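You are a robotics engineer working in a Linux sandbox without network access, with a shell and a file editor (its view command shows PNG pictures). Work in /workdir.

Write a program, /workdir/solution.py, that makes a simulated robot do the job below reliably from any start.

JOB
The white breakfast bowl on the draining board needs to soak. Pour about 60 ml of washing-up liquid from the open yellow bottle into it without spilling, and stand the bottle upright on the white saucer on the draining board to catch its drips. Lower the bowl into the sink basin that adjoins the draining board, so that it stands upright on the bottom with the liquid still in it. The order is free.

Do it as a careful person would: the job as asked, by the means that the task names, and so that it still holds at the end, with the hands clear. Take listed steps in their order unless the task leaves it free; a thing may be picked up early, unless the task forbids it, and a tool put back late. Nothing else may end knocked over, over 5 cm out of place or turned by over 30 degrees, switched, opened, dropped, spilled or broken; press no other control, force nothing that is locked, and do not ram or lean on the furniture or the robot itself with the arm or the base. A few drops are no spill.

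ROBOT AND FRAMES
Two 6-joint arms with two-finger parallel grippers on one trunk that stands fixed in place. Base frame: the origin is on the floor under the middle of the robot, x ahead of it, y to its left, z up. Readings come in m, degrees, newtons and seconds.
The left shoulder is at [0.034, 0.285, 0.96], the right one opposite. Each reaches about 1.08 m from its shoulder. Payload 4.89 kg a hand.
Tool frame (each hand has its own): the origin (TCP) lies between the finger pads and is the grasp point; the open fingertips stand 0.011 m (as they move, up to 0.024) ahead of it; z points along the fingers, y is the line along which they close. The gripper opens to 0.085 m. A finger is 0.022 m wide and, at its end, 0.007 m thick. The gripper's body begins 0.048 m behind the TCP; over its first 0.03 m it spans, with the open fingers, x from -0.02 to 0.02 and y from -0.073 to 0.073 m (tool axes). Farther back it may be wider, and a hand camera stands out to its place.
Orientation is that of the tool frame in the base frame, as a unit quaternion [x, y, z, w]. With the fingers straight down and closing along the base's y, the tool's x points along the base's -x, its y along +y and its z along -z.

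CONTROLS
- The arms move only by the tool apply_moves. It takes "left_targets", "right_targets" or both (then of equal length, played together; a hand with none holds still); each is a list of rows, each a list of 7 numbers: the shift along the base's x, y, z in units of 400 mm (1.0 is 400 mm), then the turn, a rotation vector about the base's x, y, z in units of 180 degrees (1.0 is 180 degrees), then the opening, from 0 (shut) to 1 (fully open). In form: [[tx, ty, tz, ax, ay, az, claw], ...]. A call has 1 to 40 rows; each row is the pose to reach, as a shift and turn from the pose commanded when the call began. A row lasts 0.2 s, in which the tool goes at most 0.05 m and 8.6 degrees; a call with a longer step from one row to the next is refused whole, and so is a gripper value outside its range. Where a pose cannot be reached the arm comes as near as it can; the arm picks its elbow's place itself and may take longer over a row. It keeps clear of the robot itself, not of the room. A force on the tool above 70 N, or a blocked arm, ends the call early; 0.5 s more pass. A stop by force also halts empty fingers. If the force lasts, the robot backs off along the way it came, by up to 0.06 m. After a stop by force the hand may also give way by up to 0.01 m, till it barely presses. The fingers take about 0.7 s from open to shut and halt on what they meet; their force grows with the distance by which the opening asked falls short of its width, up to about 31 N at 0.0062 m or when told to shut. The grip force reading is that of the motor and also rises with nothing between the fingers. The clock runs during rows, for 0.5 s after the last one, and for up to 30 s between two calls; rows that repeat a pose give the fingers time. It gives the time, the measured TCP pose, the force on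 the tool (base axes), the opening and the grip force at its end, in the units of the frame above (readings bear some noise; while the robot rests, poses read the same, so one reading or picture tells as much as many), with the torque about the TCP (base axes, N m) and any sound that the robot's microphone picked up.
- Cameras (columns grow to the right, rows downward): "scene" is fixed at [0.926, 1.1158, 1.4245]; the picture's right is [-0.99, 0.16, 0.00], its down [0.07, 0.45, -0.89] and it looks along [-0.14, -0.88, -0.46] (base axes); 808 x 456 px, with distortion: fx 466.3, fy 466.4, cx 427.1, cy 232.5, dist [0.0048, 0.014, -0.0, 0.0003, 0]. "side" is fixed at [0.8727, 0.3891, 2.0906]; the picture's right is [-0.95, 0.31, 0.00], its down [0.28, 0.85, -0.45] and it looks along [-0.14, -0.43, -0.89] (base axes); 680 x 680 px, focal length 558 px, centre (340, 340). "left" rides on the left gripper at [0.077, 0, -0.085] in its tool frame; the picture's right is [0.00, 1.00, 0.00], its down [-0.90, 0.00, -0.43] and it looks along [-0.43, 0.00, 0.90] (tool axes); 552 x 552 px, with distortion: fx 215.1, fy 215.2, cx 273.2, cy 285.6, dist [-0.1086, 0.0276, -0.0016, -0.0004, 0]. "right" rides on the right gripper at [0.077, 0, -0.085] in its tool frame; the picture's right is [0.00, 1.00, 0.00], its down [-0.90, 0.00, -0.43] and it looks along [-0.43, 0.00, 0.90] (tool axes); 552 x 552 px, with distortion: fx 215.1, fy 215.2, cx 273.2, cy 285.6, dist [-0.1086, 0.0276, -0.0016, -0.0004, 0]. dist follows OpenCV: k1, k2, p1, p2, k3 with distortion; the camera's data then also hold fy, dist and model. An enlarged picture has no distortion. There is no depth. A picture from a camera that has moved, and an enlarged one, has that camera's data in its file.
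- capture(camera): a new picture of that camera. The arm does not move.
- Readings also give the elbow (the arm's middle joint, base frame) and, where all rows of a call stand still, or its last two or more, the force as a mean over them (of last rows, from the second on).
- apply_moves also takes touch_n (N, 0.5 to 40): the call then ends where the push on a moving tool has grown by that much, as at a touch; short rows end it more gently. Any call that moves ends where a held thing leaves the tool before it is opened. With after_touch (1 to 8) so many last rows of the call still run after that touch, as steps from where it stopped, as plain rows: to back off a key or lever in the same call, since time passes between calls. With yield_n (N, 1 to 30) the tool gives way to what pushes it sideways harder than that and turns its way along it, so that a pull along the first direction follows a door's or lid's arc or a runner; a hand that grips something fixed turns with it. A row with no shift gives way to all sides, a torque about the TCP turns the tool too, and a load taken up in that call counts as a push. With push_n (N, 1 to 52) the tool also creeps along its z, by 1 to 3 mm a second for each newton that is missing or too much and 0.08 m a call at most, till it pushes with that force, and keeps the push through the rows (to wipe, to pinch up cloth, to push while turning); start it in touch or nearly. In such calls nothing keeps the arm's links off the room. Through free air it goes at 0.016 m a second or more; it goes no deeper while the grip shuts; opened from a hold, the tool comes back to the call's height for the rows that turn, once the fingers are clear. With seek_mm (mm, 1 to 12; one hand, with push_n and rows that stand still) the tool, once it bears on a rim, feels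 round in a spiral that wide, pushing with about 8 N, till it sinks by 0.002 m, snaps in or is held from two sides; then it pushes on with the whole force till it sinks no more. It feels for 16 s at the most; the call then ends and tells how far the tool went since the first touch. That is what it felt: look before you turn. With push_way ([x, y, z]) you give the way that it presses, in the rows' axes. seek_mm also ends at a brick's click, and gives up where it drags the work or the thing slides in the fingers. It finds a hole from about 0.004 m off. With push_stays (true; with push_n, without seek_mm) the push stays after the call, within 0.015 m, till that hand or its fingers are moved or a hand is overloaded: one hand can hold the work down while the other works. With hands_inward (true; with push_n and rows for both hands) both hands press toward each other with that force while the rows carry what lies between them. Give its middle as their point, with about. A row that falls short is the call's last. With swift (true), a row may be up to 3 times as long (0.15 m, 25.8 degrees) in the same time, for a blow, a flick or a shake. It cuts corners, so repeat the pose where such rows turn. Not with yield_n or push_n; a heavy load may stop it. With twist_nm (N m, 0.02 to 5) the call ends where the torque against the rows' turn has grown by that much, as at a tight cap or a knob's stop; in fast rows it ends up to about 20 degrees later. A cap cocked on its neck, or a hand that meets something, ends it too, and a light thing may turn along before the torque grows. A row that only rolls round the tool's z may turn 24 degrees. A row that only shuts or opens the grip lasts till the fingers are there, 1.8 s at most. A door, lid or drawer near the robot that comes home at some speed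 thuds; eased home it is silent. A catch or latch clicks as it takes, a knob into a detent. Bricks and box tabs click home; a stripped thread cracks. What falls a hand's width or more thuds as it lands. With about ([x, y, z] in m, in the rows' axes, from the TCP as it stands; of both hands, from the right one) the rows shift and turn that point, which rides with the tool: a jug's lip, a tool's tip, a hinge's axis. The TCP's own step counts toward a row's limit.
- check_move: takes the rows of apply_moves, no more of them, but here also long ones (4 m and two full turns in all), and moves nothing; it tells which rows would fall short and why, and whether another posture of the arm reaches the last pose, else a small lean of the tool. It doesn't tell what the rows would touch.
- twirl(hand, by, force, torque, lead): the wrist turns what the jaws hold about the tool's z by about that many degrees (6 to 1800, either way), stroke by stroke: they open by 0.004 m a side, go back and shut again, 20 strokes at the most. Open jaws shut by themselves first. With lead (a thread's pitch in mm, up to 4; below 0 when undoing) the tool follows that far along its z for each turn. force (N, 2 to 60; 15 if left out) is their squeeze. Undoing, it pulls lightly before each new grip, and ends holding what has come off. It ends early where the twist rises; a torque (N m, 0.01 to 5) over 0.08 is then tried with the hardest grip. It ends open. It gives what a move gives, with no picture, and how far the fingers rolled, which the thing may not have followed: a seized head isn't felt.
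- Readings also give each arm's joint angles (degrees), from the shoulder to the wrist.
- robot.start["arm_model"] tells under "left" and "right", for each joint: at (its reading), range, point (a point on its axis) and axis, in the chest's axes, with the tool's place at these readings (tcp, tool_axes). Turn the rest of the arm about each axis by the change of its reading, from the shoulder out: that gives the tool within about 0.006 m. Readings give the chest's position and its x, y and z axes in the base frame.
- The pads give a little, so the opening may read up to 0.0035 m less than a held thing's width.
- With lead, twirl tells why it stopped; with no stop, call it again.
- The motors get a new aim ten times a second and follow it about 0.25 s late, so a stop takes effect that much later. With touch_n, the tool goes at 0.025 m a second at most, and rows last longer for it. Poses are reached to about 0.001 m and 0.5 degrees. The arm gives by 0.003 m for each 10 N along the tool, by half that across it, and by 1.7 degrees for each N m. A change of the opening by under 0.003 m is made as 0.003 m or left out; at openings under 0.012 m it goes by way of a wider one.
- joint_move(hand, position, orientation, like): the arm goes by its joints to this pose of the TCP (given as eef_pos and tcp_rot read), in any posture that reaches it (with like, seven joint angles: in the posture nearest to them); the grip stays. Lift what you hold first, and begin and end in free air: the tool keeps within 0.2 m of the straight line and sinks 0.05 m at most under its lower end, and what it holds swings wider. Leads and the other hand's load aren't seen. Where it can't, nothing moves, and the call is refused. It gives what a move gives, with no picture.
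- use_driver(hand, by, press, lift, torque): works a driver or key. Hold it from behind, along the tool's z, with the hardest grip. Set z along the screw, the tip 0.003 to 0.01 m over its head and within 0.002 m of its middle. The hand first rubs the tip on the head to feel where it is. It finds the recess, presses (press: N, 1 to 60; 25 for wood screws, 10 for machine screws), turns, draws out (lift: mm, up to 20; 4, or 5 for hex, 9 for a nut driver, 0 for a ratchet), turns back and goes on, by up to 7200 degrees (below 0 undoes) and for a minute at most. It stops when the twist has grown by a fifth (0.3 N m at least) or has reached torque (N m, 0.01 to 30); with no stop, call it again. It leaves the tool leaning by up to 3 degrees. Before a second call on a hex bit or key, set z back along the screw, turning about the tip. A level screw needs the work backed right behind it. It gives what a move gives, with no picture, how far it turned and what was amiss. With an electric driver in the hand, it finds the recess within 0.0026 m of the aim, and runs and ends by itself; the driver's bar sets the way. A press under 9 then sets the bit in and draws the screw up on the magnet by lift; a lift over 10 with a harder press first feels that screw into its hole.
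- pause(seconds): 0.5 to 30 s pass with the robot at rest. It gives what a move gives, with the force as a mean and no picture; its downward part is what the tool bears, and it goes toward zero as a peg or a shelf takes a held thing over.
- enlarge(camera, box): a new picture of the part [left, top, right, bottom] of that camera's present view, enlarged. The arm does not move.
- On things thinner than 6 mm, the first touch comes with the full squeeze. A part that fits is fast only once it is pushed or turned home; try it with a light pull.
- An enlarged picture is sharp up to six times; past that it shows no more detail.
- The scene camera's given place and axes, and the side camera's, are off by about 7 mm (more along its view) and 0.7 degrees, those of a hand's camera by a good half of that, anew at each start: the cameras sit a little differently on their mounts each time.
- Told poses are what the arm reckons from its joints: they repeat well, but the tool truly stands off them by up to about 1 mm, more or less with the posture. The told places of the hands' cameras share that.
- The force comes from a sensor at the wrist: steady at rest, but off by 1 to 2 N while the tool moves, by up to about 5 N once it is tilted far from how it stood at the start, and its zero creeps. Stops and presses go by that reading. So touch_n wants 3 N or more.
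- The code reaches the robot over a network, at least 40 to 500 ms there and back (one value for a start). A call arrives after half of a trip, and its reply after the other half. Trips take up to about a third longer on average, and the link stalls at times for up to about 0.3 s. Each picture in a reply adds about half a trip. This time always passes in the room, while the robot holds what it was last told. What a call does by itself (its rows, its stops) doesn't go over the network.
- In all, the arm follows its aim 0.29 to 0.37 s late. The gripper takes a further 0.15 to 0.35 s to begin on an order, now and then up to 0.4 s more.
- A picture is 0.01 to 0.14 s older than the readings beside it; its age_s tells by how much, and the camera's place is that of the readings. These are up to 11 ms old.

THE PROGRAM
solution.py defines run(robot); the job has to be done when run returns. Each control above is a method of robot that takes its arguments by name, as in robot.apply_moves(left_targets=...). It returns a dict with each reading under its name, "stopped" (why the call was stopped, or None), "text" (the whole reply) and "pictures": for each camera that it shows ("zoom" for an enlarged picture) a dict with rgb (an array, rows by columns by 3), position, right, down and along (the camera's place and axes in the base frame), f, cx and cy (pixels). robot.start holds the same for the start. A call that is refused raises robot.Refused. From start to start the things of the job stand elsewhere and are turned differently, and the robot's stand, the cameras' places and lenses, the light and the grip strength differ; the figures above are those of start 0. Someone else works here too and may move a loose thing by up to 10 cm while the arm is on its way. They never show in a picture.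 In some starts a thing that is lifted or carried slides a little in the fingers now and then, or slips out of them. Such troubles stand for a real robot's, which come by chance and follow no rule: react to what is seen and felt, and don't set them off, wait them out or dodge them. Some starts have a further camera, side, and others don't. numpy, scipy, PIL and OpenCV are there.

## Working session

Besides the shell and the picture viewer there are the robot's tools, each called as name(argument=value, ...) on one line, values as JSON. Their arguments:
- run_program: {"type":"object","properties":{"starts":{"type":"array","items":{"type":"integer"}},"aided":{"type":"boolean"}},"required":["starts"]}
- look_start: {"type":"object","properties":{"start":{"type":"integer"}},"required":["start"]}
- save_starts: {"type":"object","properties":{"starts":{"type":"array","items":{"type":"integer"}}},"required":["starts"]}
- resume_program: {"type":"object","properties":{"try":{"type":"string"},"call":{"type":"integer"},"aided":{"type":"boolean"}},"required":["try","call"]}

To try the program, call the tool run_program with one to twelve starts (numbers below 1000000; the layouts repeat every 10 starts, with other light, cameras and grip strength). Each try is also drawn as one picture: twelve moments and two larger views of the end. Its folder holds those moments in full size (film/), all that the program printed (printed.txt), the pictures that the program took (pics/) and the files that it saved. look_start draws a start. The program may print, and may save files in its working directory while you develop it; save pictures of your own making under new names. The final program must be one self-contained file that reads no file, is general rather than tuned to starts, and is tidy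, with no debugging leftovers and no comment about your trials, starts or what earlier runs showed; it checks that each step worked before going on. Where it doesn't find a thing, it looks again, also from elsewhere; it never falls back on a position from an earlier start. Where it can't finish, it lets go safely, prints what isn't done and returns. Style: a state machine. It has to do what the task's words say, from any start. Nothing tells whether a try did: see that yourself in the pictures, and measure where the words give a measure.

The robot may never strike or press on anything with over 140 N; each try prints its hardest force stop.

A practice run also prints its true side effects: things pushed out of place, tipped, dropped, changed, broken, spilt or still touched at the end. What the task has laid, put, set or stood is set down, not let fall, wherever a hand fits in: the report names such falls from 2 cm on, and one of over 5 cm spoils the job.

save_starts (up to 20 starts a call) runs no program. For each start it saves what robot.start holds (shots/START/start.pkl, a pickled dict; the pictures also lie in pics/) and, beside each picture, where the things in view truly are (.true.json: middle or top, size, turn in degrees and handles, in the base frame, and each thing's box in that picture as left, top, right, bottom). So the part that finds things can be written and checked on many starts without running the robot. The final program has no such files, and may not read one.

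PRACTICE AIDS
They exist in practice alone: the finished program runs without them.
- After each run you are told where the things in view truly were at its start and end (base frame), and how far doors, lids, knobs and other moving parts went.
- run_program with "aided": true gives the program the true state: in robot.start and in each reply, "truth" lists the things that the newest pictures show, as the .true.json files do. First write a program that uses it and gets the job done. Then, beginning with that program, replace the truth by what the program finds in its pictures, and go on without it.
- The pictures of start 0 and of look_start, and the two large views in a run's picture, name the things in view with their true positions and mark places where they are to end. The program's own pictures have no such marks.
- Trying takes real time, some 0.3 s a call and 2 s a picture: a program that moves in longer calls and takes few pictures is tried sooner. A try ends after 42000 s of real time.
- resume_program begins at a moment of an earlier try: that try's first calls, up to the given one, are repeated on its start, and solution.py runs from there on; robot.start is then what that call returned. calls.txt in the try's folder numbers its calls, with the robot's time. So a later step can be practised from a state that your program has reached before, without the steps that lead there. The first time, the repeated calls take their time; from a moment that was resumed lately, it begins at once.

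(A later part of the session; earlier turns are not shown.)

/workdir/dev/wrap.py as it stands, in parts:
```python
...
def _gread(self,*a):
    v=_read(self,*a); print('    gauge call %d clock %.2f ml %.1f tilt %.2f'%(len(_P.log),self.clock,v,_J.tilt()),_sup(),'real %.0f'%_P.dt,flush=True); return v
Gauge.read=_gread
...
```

run_program(starts=[20,16,28,12,10], aided=true)

```text
start 20: the program ran to its end; ended at 231 s after 201 calls; force stops 0; side effects: none; picture: runs/012_start20/film.png
truly, at the start (base frame, m): washing-up liquid bottle middle [0.928, -0.38, 1.03], turned 13.0 degrees; breakfast bowl middle [0.697, -0.044, 0.913], turned -72.0 degrees; saucer middle [0.983, -0.074, 0.888], turned -105.0 degrees; right sink bowl top [0.885, 0.365, 0.56], turned -90.0 degrees
truly, at the end (base frame, m): washing-up liquid bottle middle [0.985, -0.072, 1.037], turned 32.0 degrees; breakfast bowl middle [0.795, 0.297, 0.592], turned -176.0 degrees; saucer middle [0.983, -0.074, 0.888], turned -105.0 degrees; right sink bowl top [0.885, 0.365, 0.56], turned -90.0 degrees
m and 0.0 degrees)']
recover: the left hand does not get where it should
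== recover call 169 t 188.4 real 1018 weight 6.66 period 0.22
   note 173 ['left hand out of reach, approached as far as the arm can: row 2 (row 2: joint 3 at its end (1 is at the shoulder); short by 0.007 m and 0.0 degrees)']
recover: the left hand does not get where it should
== recover call 173 t 193.7 real 1029 weight 6.66 period 0.22
   note 177 ['left hand out of reach, approached as far as the arm can: row 2 (row 2: joint 3 at its end (1 is at the shoulder); short by 0.007 m and 0.0 degrees)']
recover: the left hand does not get where it should
== recover call 177 t 199.0 real 1040 weight 6.66 period 0.22
   note 181 ['left hand out of reach, approached as far as the arm can: row 2 (row 2: joint 3 at its end (1 is at the shoulder); short by 0.007 m and 0.0 degrees)']
recover: the left hand does not get where it should
== recover call 181 t 204.2 real 1050 weight 6.66 period 0.22
   note 185 ['left hand out of reach, approached as far as the arm can: row 2 (row 2: joint 3 at its end (1 is at the shoulder); short by 0.007 m and 0.0 degrees)']
recover: the left hand does not get where it should
== recover call 185 t 209.5 real 1061 weight 6.66 period 0.22
   note 189 ['left hand out of reach, approached as far as the arm can: row 2 (row 2: joint 3 at its end (1 is at the shoulder); short by 0.007 m and 0.0 degrees)']
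recover: the left hand does not get where it should
== recover call 189 t 214.8 real 1071 weight 6.66 period 0.22
   note 193 ['left hand out of reach, approached as far as the arm can: row 2 (row 2: joint 3 at its end (1 is at the shoulder); short by 0.007 m and 0.0 degrees)']
recover: the left hand does not get where it should
== recover call 193 t 220.1 real 1081 weight 6.66 period 0.22
   note 197 ['left hand out of reach, approached as far as the arm can: row 2 (row 2: joint 3 at its end (1 is at the shoulder); short by 0.007 m and 0.0 degrees)']
recover: the left hand does not get where it should
== recover call 197 t 225.5 real 1091 weight 6.66 period 0.22
   note 201 ['left hand out of reach, approached as far as the arm can: row 2 (row 2: joint 3 at its end (1 is at the shoulder); short by 0.007 m and 0.0 degrees)']
recover: the left hand does not get where it should
== give_up call 201 t 230.8 real 1101 weight 6.66 period 0.22
done: about 60 ml poured into the bowl (83 ml measured)
done: bottle stood on the saucer
done: bowl lowered into the basin
real 1101

start 16: the program ran to its end; ended at 262 s after 352 calls; force stops 0; side effects: none; picture: runs/012_start16/film.png
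truly, at the start (base frame, m): washing-up liquid bottle middle [0.697, -0.336, 1.03], turned -38.0 degrees; breakfast bowl middle [0.739, -0.029, 0.914], turned 104.0 degrees; saucer middle [0.973, -0.075, 0.888], turned 63.0 degrees; right sink bowl top [0.885, 0.365, 0.56], turned -90.0 degrees
truly, at the end (base frame, m): washing-up liquid bottle middle [0.975, -0.072, 1.037], turned -25.0 degrees; breakfast bowl middle [0.794, 0.3, 0.592], turned -4.0 degrees; saucer middle [0.973, -0.075, 0.888], turned 63.0 degrees; right sink bowl top [0.885, 0.365, 0.56], turned -90.0 degrees
7.039999999999999 period 0.25
   note 324 ['left hand out of reach, approached as far as the arm can: row 2 (row 2: joint 3 at its end (1 is at the shoulder); short by 0.007 m and 0.0 degrees)']
recover: the left hand does not get where it should
== recover call 324 t 226.0 real 1652 weight 7.039999999999999 period 0.25
   note 328 ['left hand out of reach, approached as far as the arm can: row 2 (row 2: joint 3 at its end (1 is at the shoulder); short by 0.007 m and 0.0 degrees)']
recover: the left hand does not get where it should
== recover call 328 t 231.2 real 1663 weight 7.039999999999999 period 0.25
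   note 332 ['left hand out of reach, approached as far as the arm can: row 2 (row 2: joint 3 at its end (1 is at the shoulder); short by 0.008 m and 0.0 degrees)']
recover: the left hand does not get where it should
== recover call 332 t 236.4 real 1673 weight 7.039999999999999 period 0.25
   note 336 ['left hand out of reach, approached as far as the arm can: row 2 (row 2: joint 3 at its end (1 is at the shoulder); short by 0.008 m and 0.0 degrees)']
recover: the left hand does not get where it should
== recover call 336 t 241.6 real 1684 weight 7.039999999999999 period 0.25
   note 340 ['left hand out of reach, approached as far as the arm can: row 2 (row 2: joint 3 at its end (1 is at the shoulder); short by 0.007 m and 0.0 degrees)']
recover: the left hand does not get where it should
== recover call 340 t 246.8 real 1695 weight 7.039999999999999 period 0.25
   note 344 ['left hand out of reach, approached as far as the arm can: row 2 (row 2: joint 3 at its end (1 is at the shoulder); short by 0.007 m and 0.0 degrees)']
recover: the left hand does not get where it should
== recover call 344 t 252.0 real 1704 weight 7.039999999999999 period 0.25
   note 348 ['left hand out of reach, approached as far as the arm can: row 2 (row 2: joint 3 at its end (1 is at the shoulder); short by 0.007 m and 0.0 degrees)']
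recover: the left hand does not get where it should
== recover call 348 t 257.2 real 1713 weight 7.039999999999999 period 0.25
   note 352 ['left hand out of reach, approached as far as the arm can: row 2 (row 2: joint 3 at its end (1 is at the shoulder); short by 0.007 m and 0.0 degrees)']
recover: the left hand does not get where it should
== give_up call 352 t 262.4 real 1722 weight 7.039999999999999 period 0.25
done: about 60 ml poured into the bowl (134 ml measured)
done: bottle stood on the saucer
done: bowl lowered into the basin
real 1722

start 28: the program ran to its end; ended at 216 s after 211 calls; force stops 0; side effects: none; picture: runs/012_start28/film.png
truly, at the start (base frame, m): washing-up liquid bottle middle [0.697, -0.326, 1.03], turned -161.0 degrees; breakfast bowl middle [0.761, -0.09, 0.914], turned 80.0 degrees; saucer middle [1.064, -0.105, 0.89], turned -50.0 degrees; right sink bowl top [0.885, 0.365, 0.56], turned -90.0 degrees
truly, at the end (base frame, m): washing-up liquid bottle middle [1.071, -0.104, 1.038], turned -151.0 degrees; breakfast bowl middle [0.798, 0.298, 0.592], turned -17.0 degrees; saucer middle [1.064, -0.105, 0.89], turned -50.0 degrees; right sink bowl top [0.885, 0.365, 0.56], turned -90.0 degrees
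truly, parts that move: sink cold tap turns from 0 (shut) to 120 (open) degrees: -0 at the start, -0 to -0 on the way, -0 at the end
y 0.007 m and 0.0 degrees)']
recover: the left hand does not get where it should
== recover call 179 t 176.9 real 922 weight 7.05 period 0.14
   note 183 ['left hand out of reach, approached as far as the arm can: row 2 (row 2: joint 3 at its end (1 is at the shoulder); short by 0.007 m and 0.0 degrees)']
recover: the left hand does not get where it should
== recover call 183 t 181.8 real 932 weight 7.05 period 0.14
   note 187 ['left hand out of reach, approached as far as the arm can: row 2 (row 2: joint 3 at its end (1 is at the shoulder); short by 0.007 m and 0.0 degrees)']
recover: the left hand does not get where it should
== recover call 187 t 186.7 real 942 weight 7.05 period 0.14
   note 191 ['left hand out of reach, approached as far as the arm can: row 2 (row 2: joint 3 at its end (1 is at the shoulder); short by 0.007 m and 0.0 degrees)']
recover: the left hand does not get where it should
== recover call 191 t 191.6 real 952 weight 7.05 period 0.14
   note 195 ['left hand out of reach, approached as far as the arm can: row 2 (row 2: joint 3 at its end (1 is at the shoulder); short by 0.007 m and 0.0 degrees)']
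recover: the left hand does not get where it should
== recover call 195 t 196.5 real 962 weight 7.05 period 0.14
   note 199 ['left hand out of reach, approached as far as the arm can: row 2 (row 2: joint 3 at its end (1 is at the shoulder); short by 0.007 m and 0.0 degrees)']
recover: the left hand does not get where it should
== recover call 199 t 201.4 real 972 weight 7.05 period 0.14
   note 203 ['left hand out of reach, approached as far as the arm can: row 2 (row 2: joint 3 at its end (1 is at the shoulder); short by 0.007 m and 0.0 degrees)']
recover: the left hand does not get where it should
== recover call 203 t 206.3 real 982 weight 7.05 period 0.14
   note 207 ['left hand out of reach, approached as far as the arm can: row 2 (row 2: joint 3 at its end (1 is at the shoulder); short by 0.007 m and 0.0 degrees)']
recover: the left hand does not get where it should
== recover call 207 t 211.2 real 992 weight 7.05 period 0.14
   note 211 ['left hand out of reach, approached as far as the arm can: row 2 (row 2: joint 3 at its end (1 is at the shoulder); short by 0.007 m and 0.0 degrees)']
recover: the left hand does not get where it should
== give_up call 211 t 216.1 real 1002 weight 7.05 period 0.14
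done: about 60 ml poured into the bowl (53 ml measured)
done: bottle stood on the saucer
done: bowl lowered into the basin
real 1002

start 12: the program ran to its end; ended at 255 s after 237 calls; force stops 0; side effects: none; picture: runs/012_start12/film.png
truly, at the start (base frame, m): washing-up liquid bottle middle [0.791, -0.27, 1.029], turned -5.0 degrees; breakfast bowl middle [0.726, -0.137, 0.914], turned 4.0 degrees; saucer middle [0.942, -0.116, 0.888], turned -172.0 degrees; right sink bowl top [0.885, 0.365, 0.56], turned -90.0 degrees
truly, at the end (base frame, m): washing-up liquid bottle middle [0.944, -0.117, 1.037], turned 3.0 degrees; breakfast bowl middle [0.799, 0.296, 0.592], turned -91.0 degrees; saucer middle [0.942, -0.116, 0.888], turned -172.0 degrees; right sink bowl top [0.885, 0.365, 0.56], turned -90.0 degrees; sink standpipe middle [1.242, 0.217, 1.016], turned -90.0 degrees; sink standpipe middle [1.242, 0.15, 1.016], turned -90.0 degrees
6.300000000000001 period 0.19
   note 209 ['left hand out of reach, approached as far as the arm can: row 2 (row 2: joint 3 at its end (1 is at the shoulder); short by 0.007 m and 0.0 degrees)']
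recover: the left hand does not get where it should
== recover call 209 t 217.3 real 1321 weight 6.300000000000001 period 0.19
   note 213 ['left hand out of reach, approached as far as the arm can: row 2 (row 2: joint 3 at its end (1 is at the shoulder); short by 0.007 m and 0.0 degrees)']
recover: the left hand does not get where it should
== recover call 213 t 222.7 real 1332 weight 6.300000000000001 period 0.19
   note 217 ['left hand out of reach, approached as far as the arm can: row 2 (row 2: joint 3 at its end (1 is at the shoulder); short by 0.008 m and 0.0 degrees)']
recover: the left hand does not get where it should
== recover call 217 t 228.0 real 1341 weight 6.300000000000001 period 0.19
   note 221 ['left hand out of reach, approached as far as the arm can: row 2 (row 2: joint 3 at its end (1 is at the shoulder); short by 0.007 m and 0.0 degrees)']
recover: the left hand does not get where it should
== recover call 221 t 233.3 real 1349 weight 6.300000000000001 period 0.19
   note 225 ['left hand out of reach, approached as far as the arm can: row 2 (row 2: joint 3 at its end (1 is at the shoulder); short by 0.008 m and 0.0 degrees)']
recover: the left hand does not get where it should
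== recover call 225 t 238.6 real 1359 weight 6.300000000000001 period 0.19
   note 229 ['left hand out of reach, approached as far as the arm can: row 2 (row 2: joint 3 at its end (1 is at the shoulder); short by 0.007 m and 0.0 degrees)']
recover: the left hand does not get where it should
== recover call 229 t 243.9 real 1368 weight 6.300000000000001 period 0.19
   note 233 ['left hand out of reach, approached as far as the arm can: row 2 (row 2: joint 3 at its end (1 is at the shoulder); short by 0.007 m and 0.0 degrees)']
recover: the left hand does not get where it should
== recover call 233 t 249.2 real 1377 weight 6.300000000000001 period 0.19
   note 237 ['left hand out of reach, approached as far as the arm can: row 2 (row 2: joint 3 at its end (1 is at the shoulder); short by 0.007 m and 0.0 degrees)']
recover: the left hand does not get where it should
== give_up call 237 t 254.5 real 1388 weight 6.300000000000001 period 0.19
done: about 60 ml poured into the bowl (119 ml measured)
done: bottle stood on the saucer
done: bowl lowered into the basin
real 1388

start 10: the program ran to its end; ended at 290 s after 196 calls; force stops 0; side effects: none; picture: runs/012_start10/film.png
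truly, at the start (base frame, m): washing-up liquid bottle middle [0.928, -0.38, 1.03], turned 13.0 degrees; breakfast bowl middle [0.697, -0.044, 0.913], turned -72.0 degrees; saucer middle [0.983, -0.074, 0.888], turned -105.0 degrees; right sink bowl top [0.885, 0.365, 0.56], turned -90.0 degrees
truly, at the end (base frame, m): washing-up liquid bottle middle [0.983, -0.072, 1.037], turned 35.0 degrees; breakfast bowl middle [0.795, 0.301, 0.592], turned -176.0 degrees; saucer middle [0.983, -0.074, 0.888], turned -105.0 degrees; right sink bowl top [0.885, 0.365, 0.56], turned -90.0 degrees; sink cold tap middle [1.208, 0.625, 0.942], turned to -0.0 degrees (shut 0.0, open 120.0)
truly, parts that move: sink cold tap turns from 0 (shut) to 120 (open) degrees: -0 at the start, -0 to -0 on the way, -0 at the end
m and 0.0 degrees)']
recover: the left hand does not get where it should
== recover call 164 t 239.5 real 1249 weight 6.79 period 0.58
   note 168 ['left hand out of reach, approached as far as the arm can: row 2 (row 2: joint 3 at its end (1 is at the shoulder); short by 0.007 m and 0.0 degrees)']
recover: the left hand does not get where it should
== recover call 168 t 245.9 real 1262 weight 6.79 period 0.58
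   note 172 ['left hand out of reach, approached as far as the arm can: row 2 (row 2: joint 3 at its end (1 is at the shoulder); short by 0.007 m and 0.0 degrees)']
recover: the left hand does not get where it should
== recover call 172 t 252.2 real 1274 weight 6.79 period 0.58
   note 176 ['left hand out of reach, approached as far as the arm can: row 2 (row 2: joint 3 at its end (1 is at the shoulder); short by 0.007 m and 0.0 degrees)']
recover: the left hand does not get where it should
== recover call 176 t 258.5 real 1285 weight 6.79 period 0.58
   note 180 ['left hand out of reach, approached as far as the arm can: row 2 (row 2: joint 3 at its end (1 is at the shoulder); short by 0.007 m and 0.0 degrees)']
recover: the left hand does not get where it should
== recover call 180 t 264.9 real 1298 weight 6.79 period 0.58
   note 184 ['left hand out of reach, approached as far as the arm can: row 2 (row 2: joint 3 at its end (1 is at the shoulder); short by 0.007 m and 0.0 degrees)']
recover: the left hand does not get where it should
== recover call 184 t 271.3 real 1311 weight 6.79 period 0.58
   note 188 ['left hand out of reach, approached as far as the arm can: row 2 (row 2: joint 3 at its end (1 is at the shoulder); short by 0.007 m and 0.0 degrees)']
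recover: the left hand does not get where it should
== recover call 188 t 277.6 real 1324 weight 6.79 period 0.58
   note 192 ['left hand out of reach, approached as far as the arm can: row 2 (row 2: joint 3 at its end (1 is at the shoulder); short by 0.007 m and 0.0 degrees)']
recover: the left hand does not get where it should
== recover call 192 t 284.0 real 1335 weight 6.79 period 0.58
   note 196 ['left hand out of reach, approached as far as the arm can: row 2 (row 2: joint 3 at its end (1 is at the shoulder); short by 0.007 m and 0.0 degrees)']
recover: the left hand does not get where it should
== give_up call 196 t 290.3 real 1344 weight 6.79 period 0.58
done: about 60 ml poured into the bowl (99 ml measured)
done: bottle stood on the saucer
done: bowl lowered into the basin
real 1344
```

```bash
cd /workdir; for s in 20 28; do echo START $s; sed -n '/== start_flow/,/== stand_bottle/p' runs/012_start$s/printed.txt | sed 's/ sup [0-9.]* vis [0-9.]*//; s/    gauge call //' | cut -c1-130; done; head -1 runs/012_start20/printed.txt; sed -n '/== lower_bowl/,/== recover/p' runs/012_start28/printed.txt | cut -c1-200
```

```text
START 20
== start_flow call 44 t 56.5 real 166 weight 6.66 period 0.22
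46 clock 60.12 ml 0.0 tilt 80.19 real 1
48 clock 61.32 ml 0.0 tilt 80.59 real 1
50 clock 62.52 ml 0.0 tilt 81.11 real 1
52 clock 63.72 ml 0.0 tilt 81.51 real 1
54 clock 64.92 ml 0.0 tilt 81.98 real 1
56 clock 66.12 ml 0.0 tilt 82.49 real 1
58 clock 67.32 ml 0.0 tilt 83.00 real 1
60 clock 68.52 ml 0.0 tilt 83.52 real 1
62 clock 69.72 ml 0.0 tilt 84.04 real 1
64 clock 70.92 ml 0.0 tilt 84.61 real 1
   slow call 65 apply_moves 20 s real t 71.9
66 clock 72.12 ml 0.0 tilt 85.07 real 9
   slow call 67 apply_moves 32 s real t 73.1
68 clock 73.32 ml 0.0 tilt 85.19 real 6
   slow call 69 apply_moves 33 s real t 74.3
70 clock 74.52 ml 0.0 tilt 86.10 real 6
   slow call 71 apply_moves 34 s real t 75.5
72 clock 75.72 ml 0.0 tilt 86.16 real 6
74 clock 76.92 ml 0.0 tilt 86.67 real 2
76 clock 78.12 ml 0.0 tilt 87.36 real 2
78 clock 79.32 ml 0.0 tilt 87.82 real 1
80 clock 80.52 ml 0.0 tilt 88.45 real 1
82 clock 81.72 ml 0.0 tilt 89.14 real 1
84 clock 82.92 ml 0.0 tilt 89.77 real 1
86 clock 84.12 ml 0.0 tilt 89.77 real 2
88 clock 85.32 ml 0.0 tilt 90.23 real 2
90 clock 86.52 ml 0.0 tilt 90.92 real 1
92 clock 87.72 ml 0.0 tilt 91.37 real 1
   slow call 93 apply_moves 23 s real t 88.7
94 clock 88.92 ml 0.4 tilt 92.24 real 10
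   slow call 95 apply_moves 81 s real t 89.9
96 clock 90.12 ml 38.8 tilt 92.29 real 10
== meter_flow call 96 t 89.9 real 570 weight 6.66 period 0.22
   slow call 97 apply_moves 55 s real t 91.1
  step -1.0 t 91.1 tilt 91.55
98 clock 91.32 ml 76.2 tilt 91.55 real 8
  CUT amount 76.2 rate 31.2 wait 0.00
   slow call 99 apply_moves 78 s real t 92.7
  tipped t 92.7
100 clock 92.92 ml 86.2 tilt 76.62 real 7
101 clock 93.14 ml 82.8 tilt 76.62 real 5
102 clock 93.37 ml 82.9 tilt 76.62 real 2
103 clock 93.59 ml 83.0 tilt 76.62 real 2
104 clock 93.81 ml 83.0 tilt 76.62 real 2
105 clock 94.03 ml 83.0 tilt 76.62 real 2
106 clock 94.26 ml 83.0 tilt 76.62 real 2
107 clock 94.48 ml 82.9 tilt 76.62 real 2
108 clock 94.70 ml 82.8 tilt 76.62 real 2
== check_amount call 108 t 92.7 real 738 weight 6.66 period 0.22
111 clock 94.92 ml 82.9 tilt 76.67 real 1
112 clock 95.14 ml 82.9 tilt 76.67 real 2
113 clock 95.37 ml 82.9 tilt 76.67 real 2
AMOUNT 82.91253266982137
== end_pouring call 114 t 98.9 real 756 weight 6.66 period 0.22
== stand_bottle call 115 t 103.7 real 773 weight 6.66 period 0.22
START 28
== start_flow call 44 t 52.3 real 158 weight 7.05 period 0.14
46 clock 55.74 ml 0.0 tilt 79.22 real 1
48 clock 56.74 ml 0.0 tilt 79.78 real 1
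50 clock 57.84 ml 0.0 tilt 80.42 real 1
52 clock 58.94 ml 0.0 tilt 80.59 real 1
54 clock 59.94 ml 0.0 tilt 81.22 real 1
56 clock 60.94 ml 0.0 tilt 81.91 real 1
58 clock 61.94 ml 0.0 tilt 82.14 real 1
60 clock 63.04 ml 0.0 tilt 83.12 real 1
62 clock 64.04 ml 0.0 tilt 83.40 real 1
64 clock 65.04 ml 0.0 tilt 83.92 real 1
66 clock 66.04 ml 0.0 tilt 84.21 real 1
   slow call 67 apply_moves 15 s real t 67.0
68 clock 67.14 ml 0.0 tilt 84.95 real 6
   slow call 69 apply_moves 31 s real t 68.0
70 clock 68.14 ml 0.0 tilt 85.24 real 4
   slow call 71 apply_moves 36 s real t 69.2
72 clock 69.34 ml 0.0 tilt 85.94 real 4
   slow call 73 apply_moves 37 s real t 70.3
74 clock 70.44 ml 0.0 tilt 86.62 real 4
   slow call 75 apply_moves 21 s real t 71.3
76 clock 71.44 ml 0.0 tilt 86.62 real 2
78 clock 72.44 ml 0.0 tilt 87.30 real 2
80 clock 73.44 ml 0.0 tilt 87.94 real 1
82 clock 74.54 ml 0.0 tilt 88.56 real 1
84 clock 75.54 ml 0.0 tilt 88.91 real 1
86 clock 76.54 ml 0.0 tilt 89.14 real 1
88 clock 77.54 ml 0.0 tilt 89.72 real 2
90 clock 78.54 ml 0.0 tilt 90.40 real 2
92 clock 79.64 ml 0.0 tilt 90.97 real 1
94 clock 80.64 ml 0.0 tilt 91.31 real 1
96 clock 81.64 ml 0.0 tilt 92.01 real 1
98 clock 82.64 ml 0.0 tilt 92.30 real 2
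   slow call 99 apply_moves 31 s real t 83.5
100 clock 83.64 ml 2.0 tilt 93.03 real 7
== meter_flow call 100 t 83.5 real 484 weight 7.05 period 0.14
101 clock 83.78 ml 5.5 tilt 93.03 real 14
102 clock 83.92 ml 17.2 tilt 93.03 real 14
  CUT amount 15.8 rate 54.5 wait 0.00
   slow call 103 apply_moves 92 s real t 85.2
  tipped t 85.2
104 clock 85.34 ml 55.6 tilt 77.59 real 5
105 clock 85.48 ml 55.4 tilt 77.59 real 9
106 clock 85.62 ml 56.2 tilt 77.59 real 2
107 clock 85.76 ml 53.0 tilt 77.59 real 2
108 clock 85.89 ml 53.0 tilt 77.59 real 2
109 clock 86.03 ml 53.0 tilt 77.59 real 2
110 clock 86.17 ml 53.1 tilt 77.59 real 1
111 clock 86.31 ml 53.0 tilt 77.59 real 2
112 clock 86.45 ml 53.0 tilt 77.59 real 1
113 clock 86.59 ml 52.9 tilt 77.59 real 2
114 clock 86.73 ml 53.1 tilt 77.59 real 2
115 clock 86.87 ml 52.9 tilt 77.59 real 2
116 clock 87.01 ml 53.2 tilt 77.59 real 2
117 clock 87.14 ml 53.0 tilt 77.59 real 1
118 clock 87.28 ml 53.0 tilt 77.59 real 1
== check_amount call 118 t 85.2 real 639 weight 7.05 period 0.14
121 clock 87.42 ml 53.2 tilt 77.64 real 1
122 clock 87.56 ml 53.1 tilt 77.64 real 2
123 clock 87.70 ml 53.1 tilt 77.64 real 2
AMOUNT 53.121060764210846
== end_pouring call 124 t 91.1 real 657 weight 7.05 period 0.14
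== stand_bottle call 125 t 96.0 real 674 weight 7.05 period 0.14
cwd /workdir/runs/012_start20 20
== lower_bowl call 157 t 137.1 real 805 weight 7.05 period 0.14
    bowl hold nominal err [-5.7  2.   2.1] tilt 0.1/3 fit err [2.6 4.8 1. ] tilt 3.3/3 sup 0.82 vis 0.47 open 0.0052
    bowl hold nominal err [-5.7  2.7  2.3] tilt 0.2/4 fit err [-1.6 -0.9 -1.6] tilt 2.8/4 sup 0.85 vis 0.48 open 0.0052
   stopped 163 stopped in row 17 (left hand): the force on the tool changed by as much as was asked; the commanded pose now l
== inspect call 166 t 164.8 real 892 weight 7.05 period 0.14
    confirm bowl err [-0.1  0.5 -0.7] tilt 0.6/0 sup 0.90 vis 0.99
    confirm bowl err [-0.5 -0.3 -2.3] tilt 0.1/0 sup 0.88 vis 1.00
    gauge call 169 clock 0.00 ml 53.7 tilt 2.38 sup 0.88 vis 1.00 real 1
    confirm bowl err [-0.5 -0.4 -2.3] tilt 0.2/0 sup 0.88 vis 1.00
    gauge call 170 clock 0.00 ml 53.6 tilt 2.38 sup 0.88 vis 1.00 real 1
    confirm bowl err [-0.5 -0.1 -2.2] tilt 0.0/0 sup 0.89 vis 1.00
    gauge call 171 clock 0.00 ml 53.6 tilt 2.38 sup 0.89 vis 1.00 real 1
in basin 53.62774052534446
   note 175 ['left hand out of reach, approached as far as the arm can: row 3 (row 3: joint 3 at its end (1 is at the shoulder); short by 0.008 m and 3.0 degrees)']
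inspect: the left hand does not get where it should
== recover call 175 t 171.6 real 911 weight 7.05 period 0.14
```

```bash
cd /workdir && for s in 10 12 16; do echo START $s; sed -n '/== start_flow/,/== stand_bottle/p' runs/012_start$s/printed.txt | sed 's/ sup [0-9.]* vis [0-9.]*//; s/    gauge call //' | cut -c1-130 | awk '/ clock /{ if ($5==p && $7==q && $9<4) next; p=$5; q=$7 } {print}' | sed 's/   slow call /S/; s/apply_moves//' | head -120; done
```

```text
START 10
== start_flow call 44 t 71.9 real 200 weight 6.79 period 0.61
46 clock 76.21 ml 0.0 tilt 80.19 real 2
48 clock 77.91 ml 0.0 tilt 80.88 real 2
50 clock 79.71 ml 0.0 tilt 81.40 real 2
52 clock 81.51 ml 0.0 tilt 81.56 real 2
54 clock 83.31 ml 0.0 tilt 82.08 real 2
56 clock 85.01 ml 0.0 tilt 82.60 real 2
58 clock 86.81 ml 0.0 tilt 83.40 real 2
60 clock 88.51 ml 0.0 tilt 83.80 real 3
62 clock 90.51 ml 0.0 tilt 84.21 real 2
S63  24 s real t 91.7
64 clock 92.31 ml 0.0 tilt 84.90 real 10
S65  33 s real t 93.5
66 clock 94.11 ml 0.0 tilt 85.30 real 10
S67  31 s real t 95.2
68 clock 95.81 ml 0.0 tilt 85.87 real 16
S69  36 s real t 97.0
70 clock 97.61 ml 0.0 tilt 86.56 real 17
S71  31 s real t 98.8
72 clock 99.41 ml 0.0 tilt 86.90 real 21
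74 clock 101.21 ml 0.0 tilt 87.08 real 3
76 clock 103.01 ml 0.0 tilt 87.48 real 3
78 clock 104.81 ml 0.0 tilt 88.51 real 4
80 clock 106.51 ml 0.0 tilt 88.45 real 3
82 clock 108.31 ml 0.0 tilt 89.14 real 2
84 clock 110.11 ml 0.0 tilt 89.48 real 3
86 clock 111.91 ml 0.0 tilt 90.23 real 3
88 clock 113.71 ml 0.0 tilt 90.86 real 3
90 clock 115.51 ml 0.0 tilt 91.20 real 3
92 clock 117.21 ml 0.0 tilt 91.83 real 4
94 clock 119.01 ml 0.0 tilt 92.52 real 3
S95  25 s real t 120.2
96 clock 120.81 ml 7.4 tilt 92.98 real 33
== meter_flow call 96 t 120.2 real 681 weight 6.79 period 0.61
S97  88 s real t 122.0
  step -1.0 t 122.0 tilt 92.07
98 clock 122.61 ml 82.7 tilt 92.07 real 20
  CUT amount 82.7 rate 41.8 wait 0.00
S99  103 s real t 124.3
  tipped t 124.3
100 clock 124.91 ml 98.7 tilt 76.62 real 14
101 clock 125.52 ml 98.8 tilt 76.62 real 4
102 clock 126.13 ml 98.9 tilt 76.62 real 3
== check_amount call 103 t 124.3 real 916 weight 6.79 period 0.61
106 clock 127.36 ml 99.0 tilt 76.62 real 2
107 clock 127.97 ml 98.9 tilt 76.62 real 3
AMOUNT 98.93398120791137
== end_pouring call 109 t 132.6 real 939 weight 6.79 period 0.58
== stand_bottle call 110 t 137.7 real 957 weight 6.79 period 0.58
START 12
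== start_flow call 44 t 56.1 real 171 weight 6.300000000000001 period 0.22
46 clock 59.72 ml 0.0 tilt 81.05 real 1
48 clock 60.82 ml 0.0 tilt 81.51 real 1
50 clock 62.02 ml 0.0 tilt 82.14 real 1
52 clock 63.22 ml 0.0 tilt 82.66 real 1
54 clock 64.42 ml 0.0 tilt 83.18 real 1
56 clock 65.62 ml 0.0 tilt 83.29 real 1
58 clock 66.82 ml 0.0 tilt 83.64 real 1
60 clock 68.02 ml 0.0 tilt 84.38 real 1
S61  29 s real t 69.0
62 clock 69.22 ml 0.0 tilt 85.07 real 7
S63  18 s real t 70.2
64 clock 70.42 ml 0.0 tilt 85.47 real 2
66 clock 71.62 ml 0.0 tilt 86.22 real 2
68 clock 72.82 ml 0.0 tilt 86.39 real 1
70 clock 74.02 ml 0.0 tilt 86.90 real 2
72 clock 75.32 ml 0.0 tilt 87.54 real 1
74 clock 76.52 ml 0.0 tilt 88.05 real 1
76 clock 77.72 ml 0.0 tilt 88.74 real 1
78 clock 78.92 ml 0.0 tilt 89.08 real 2
80 clock 80.22 ml 0.0 tilt 89.66 real 1
82 clock 81.52 ml 0.0 tilt 89.77 real 1
84 clock 83.62 ml 0.0 tilt 90.57 real 2
86 clock 84.92 ml 0.0 tilt 90.98 real 2
S87  87 s real t 86.8
88 clock 87.02 ml 24.1 tilt 91.49 real 11
== meter_flow call 88 t 86.8 real 463 weight 6.300000000000001 period 0.22
S89  80 s real t 88.0
  step -1.0 t 88.0 tilt 90.57
90 clock 88.22 ml 39.7 tilt 90.57 real 9
  CUT amount 39.7 rate 13.0 wait 0.00
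S91  95 s real t 89.6
  tipped t 89.6
92 clock 89.82 ml 48.8 tilt 75.59 real 10
93 clock 90.04 ml 48.9 tilt 75.59 real 3
94 clock 90.27 ml 49.0 tilt 75.59 real 2
95 clock 90.49 ml 48.9 tilt 75.59 real 2
99 clock 91.38 ml 49.0 tilt 75.59 real 2
100 clock 91.60 ml 48.9 tilt 75.59 real 2
== check_amount call 100 t 89.6 real 675 weight 6.300000000000001 period 0.22
AMOUNT 48.92326842712336
== start_flow call 106 t 95.7 real 694 weight 6.300000000000001 period 0.19
S107  82 s real t 99.7
108 clock 99.89 ml 48.9 tilt 89.43 real 2
110 clock 101.09 ml 48.9 tilt 89.77 real 2
112 clock 102.29 ml 49.0 tilt 90.34 real 1
114 clock 103.49 ml 48.9 tilt 90.97 real 1
116 clock 104.89 ml 48.9 tilt 91.43 real 1
118 clock 106.09 ml 48.8 tilt 92.00 real 2
120 clock 107.19 ml 49.0 tilt 92.29 real 2
122 clock 108.39 ml 48.9 tilt 92.92 real 1
124 clock 109.59 ml 49.0 tilt 93.27 real 2
126 clock 110.79 ml 48.9 tilt 93.90 real 1
128 clock 111.99 ml 49.0 tilt 94.58 real 1
130 clock 113.19 ml 48.9 tilt 94.93 real 2
S131  28 s real t 114.2
132 clock 114.39 ml 64.3 tilt 95.79 real 9
== meter_flow call 132 t 114.2 real 898 weight 6.300000000000001 period 0.19
  CUT amount 64.3 rate 12.8 wait 0.00
S133  86 s real t 115.7
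  tipped t 115.7
134 clock 115.89 ml 122.8 tilt 80.31 real 7
135 clock 116.09 ml 123.3 tilt 80.31 real 8
136 clock 116.28 ml 118.5 tilt 80.31 real 2
139 clock 116.87 ml 118.6 tilt 80.31 real 2
140 clock 117.06 ml 118.5 tilt 80.31 real 2
143 clock 117.64 ml 118.6 tilt 80.31 real 2
== check_amount call 144 t 115.7 real 1014 weight 6.300000000000001 period 0.19
147 clock 118.03 ml 118.5 tilt 80.42 real 1
148 clock 118.23 ml 118.6 tilt 80.42 real 2
149 clock 118.42 ml 118.5 tilt 80.42 real 2
AMOUNT 118.51560097302837
== end_pouring call 150 t 122.0 real 1033 weight 6.300000000000001 period 0.19
== stand_bottle call 151 t 127.2 real 1054 weight 6.300000000000001 period 0.19
START 16
== start_flow call 44 t 54.8 real 168 weight 7.039999999999999 period 0.17
46 clock 58.17 ml 0.0 tilt 78.93 real 1
48 clock 59.27 ml 0.0 tilt 79.38 real 1
50 clock 60.47 ml 0.0 tilt 79.85 real 1
52 clock 61.57 ml 0.0 tilt 80.31 real 1
54 clock 62.67 ml 0.0 tilt 80.82 real 1
56 clock 63.87 ml 0.0 tilt 81.22 real 1
58 clock 64.97 ml 0.0 tilt 81.80 real 1
60 clock 66.17 ml 0.0 tilt 82.37 real 1
62 clock 67.37 ml 0.0 tilt 82.95 real 1
S63  20 s real t 68.3
64 clock 68.47 ml 0.0 tilt 83.46 real 6
66 clock 69.67 ml 0.0 tilt 83.75 real 2
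68 clock 70.77 ml 0.0 tilt 84.09 real 2
70 clock 71.97 ml 0.0 tilt 84.73 real 1
72 clock 73.07 ml 0.0 tilt 85.36 real 1
74 clock 74.27 ml 0.0 tilt 85.87 real 1
76 clock 75.37 ml 0.0 tilt 86.39 real 1
78 clock 76.57 ml 0.0 tilt 87.08 real 2
80 clock 77.67 ml 0.0 tilt 87.54 real 1
82 clock 78.97 ml 0.0 tilt 88.05 real 1
84 clock 80.07 ml 0.0 tilt 88.17 real 1
86 clock 81.27 ml 0.0 tilt 88.80 real 1
S87  24 s real t 82.2
88 clock 82.37 ml 0.0 tilt 89.60 real 8
S89  63 s real t 83.3
90 clock 83.47 ml 16.9 tilt 89.77 real 8
== meter_flow call 90 t 83.3 real 437 weight 7.039999999999999 period 0.17
91 clock 83.63 ml 18.4 tilt 89.77 real 13
92 clock 83.80 ml 22.3 tilt 89.77 real 15
93 clock 83.97 ml 25.0 tilt 89.77 real 18
94 clock 84.13 ml 27.2 tilt 89.77 real 15
95 clock 84.30 ml 28.9 tilt 89.77 real 16
96 clock 84.47 ml 31.3 tilt 89.77 real 20
97 clock 84.63 ml 32.4 tilt 89.77 real 16
98 clock 84.80 ml 35.7 tilt 89.77 real 11
99 clock 84.97 ml 36.7 tilt 89.77 real 15
100 clock 85.13 ml 37.2 tilt 89.77 real 14
101 clock 85.30 ml 40.3 tilt 89.77 real 13
102 clock 85.47 ml 42.6 tilt 89.77 real 12
103 clock 85.63 ml 42.9 tilt 89.77 real 15
104 clock 85.80 ml 42.9 tilt 89.77 real 13
105 clock 85.97 ml 47.1 tilt 89.77 real 14
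106 clock 86.13 ml 48.3 tilt 89.77 real 14
107 clock 86.30 ml 48.2 tilt 89.77 real 10
108 clock 86.47 ml 48.2 tilt 89.77 real 5
109 clock 86.63 ml 48.2 tilt 89.77 real 4
110 clock 86.80 ml 48.1 tilt 89.77 real 3
111 clock 86.97 ml 48.2 tilt 89.77 real 2
112 clock 87.13 ml 48.3 tilt 89.77 real 2
  step 0.5 t 89.0 tilt 90.23
114 clock 89.17 ml 48.2 tilt 90.23 real 6
115 clock 89.33 ml 48.3 tilt 90.23 real 2
116 clock 89.50 ml 48.2 tilt 90.23 real 6
119 clock 90.00 ml 48.3 tilt 90.23 real 2
121 clock 90.33 ml 48.2 tilt 90.23 real 2
124 clock 90.83 ml 48.3 tilt 90.23 real 3
  step 0.5 t 92.3 tilt 90.69
126 clock 92.47 ml 48.2 tilt 90.69 real 2
128 clock 92.80 ml 48.3 tilt 90.69 real 2
129 clock 92.97 ml 48.2 tilt 90.69 real 2
130 clock 93.13 ml 48.3 tilt 90.69 real 2
132 clock 93.47 ml 48.2 tilt 90.69 real 2
133 clock 93.63 ml 48.3 tilt 90.69 real 2
135 clock 93.97 ml 48.1 tilt 90.69 real 2
136 clock 94.13 ml 48.2 tilt 90.69 real 2
  step 0.5 t 95.4 tilt 91.43
138 clock 95.57 ml 48.3 tilt 91.43 real 2
139 clock 95.73 ml 48.2 tilt 91.43 real 2
140 clock 95.90 ml 48.3 tilt 91.43 real 2
  step 0.5 t 98.4 tilt 91.95
150 clock 98.57 ml 48.4 tilt 91.95 real 2
151 clock 98.73 ml 48.3 tilt 91.95 real 2
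153 clock 99.07 ml 48.2 tilt 91.95 real 2
156 clock 99.57 ml 48.3 tilt 91.95 real 2
157 clock 99.73 ml 48.2 tilt 91.95 real 2
158 clock 99.90 ml 48.3 tilt 91.95 real 2
  step 0.5 t 101.5 tilt 92.24
162 clock 101.67 ml 48.3 tilt 92.24 real 1
163 clock 101.83 ml 48.2 tilt 92.24 real 2
164 clock 102.00 ml 48.3 tilt 92.24 real 2
165 clock 102.17 ml 48.2 tilt 92.24 real 2
166 clock 102.33 ml 48.3 tilt 92.24 real 2
167 clock 102.50 ml 48.2 tilt 92.24 real 2
168 clock 102.67 ml 48.3 tilt 92.24 real 2
170 clock 103.00 ml 48.2 tilt 92.24 real 2
171 clock 103.17 ml 48.3 tilt 92.24 real 2
172 clock 103.33 ml 48.2 tilt 92.24 real 2
  step 0.5 t 104.9 tilt 92.98
174 clock 105.07 ml 48.4 tilt 92.98 real 2
175 clock 105.23 ml 48.2 tilt 92.98 real 2
176 clock 105.40 ml 48.4 tilt 92.98 real 2
177 clock 105.57 ml 48.2 tilt 92.98 real 2
178 clock 105.73 ml 48.3 tilt 92.98 real 2
180 clock 106.07 ml 48.2 tilt 92.98 real 2
181 clock 106.23 ml 48.4 tilt 92.98 real 2
182 clock 106.40 ml 48.3 tilt 92.98 real 2
183 clock 106.57 ml 48.4 tilt 92.98 real 2
184 clock 106.73 ml 48.3 tilt 92.98 real 2
  step 0.5 t 108.0 tilt 93.38
186 clock 108.17 ml 48.3 tilt 93.38 real 1
188 clock 108.50 ml 48.2 tilt 93.38 real 2
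189 clock 108.67 ml 48.3 tilt 93.38 real 2
193 clock 109.33 ml 48.2 tilt 93.38 real 2
195 clock 109.67 ml 48.3 tilt 93.38 real 2
  step 0.5 t 111.1 tilt 93.90
198 clock 111.27 ml 48.3 tilt 93.90 real 1
199 clock 111.43 ml 48.4 tilt 93.90 real 1
200 clock 111.60 ml 48.3 tilt 93.90 real 1
205 clock 112.43 ml 48.2 tilt 93.90 real 1
206 clock 112.60 ml 48.3 tilt 93.90 real 1
207 clock 112.77 ml 48.2 tilt 93.90 real 2
  step 0.5 t 114.5 tilt 94.47
210 clock 114.67 ml 48.2 tilt 94.47 real 1
211 clock 114.83 ml 48.3 tilt 94.47 real 1
212 clock 115.00 ml 48.2 tilt 94.47 real 2
214 clock 115.33 ml 48.3 tilt 94.47 real 2
217 clock 115.83 ml 48.2 tilt 94.47 real 2
218 clock 116.00 ml 48.3 tilt 94.47 real 2
  step 0.5 t 117.8 tilt 94.93
```

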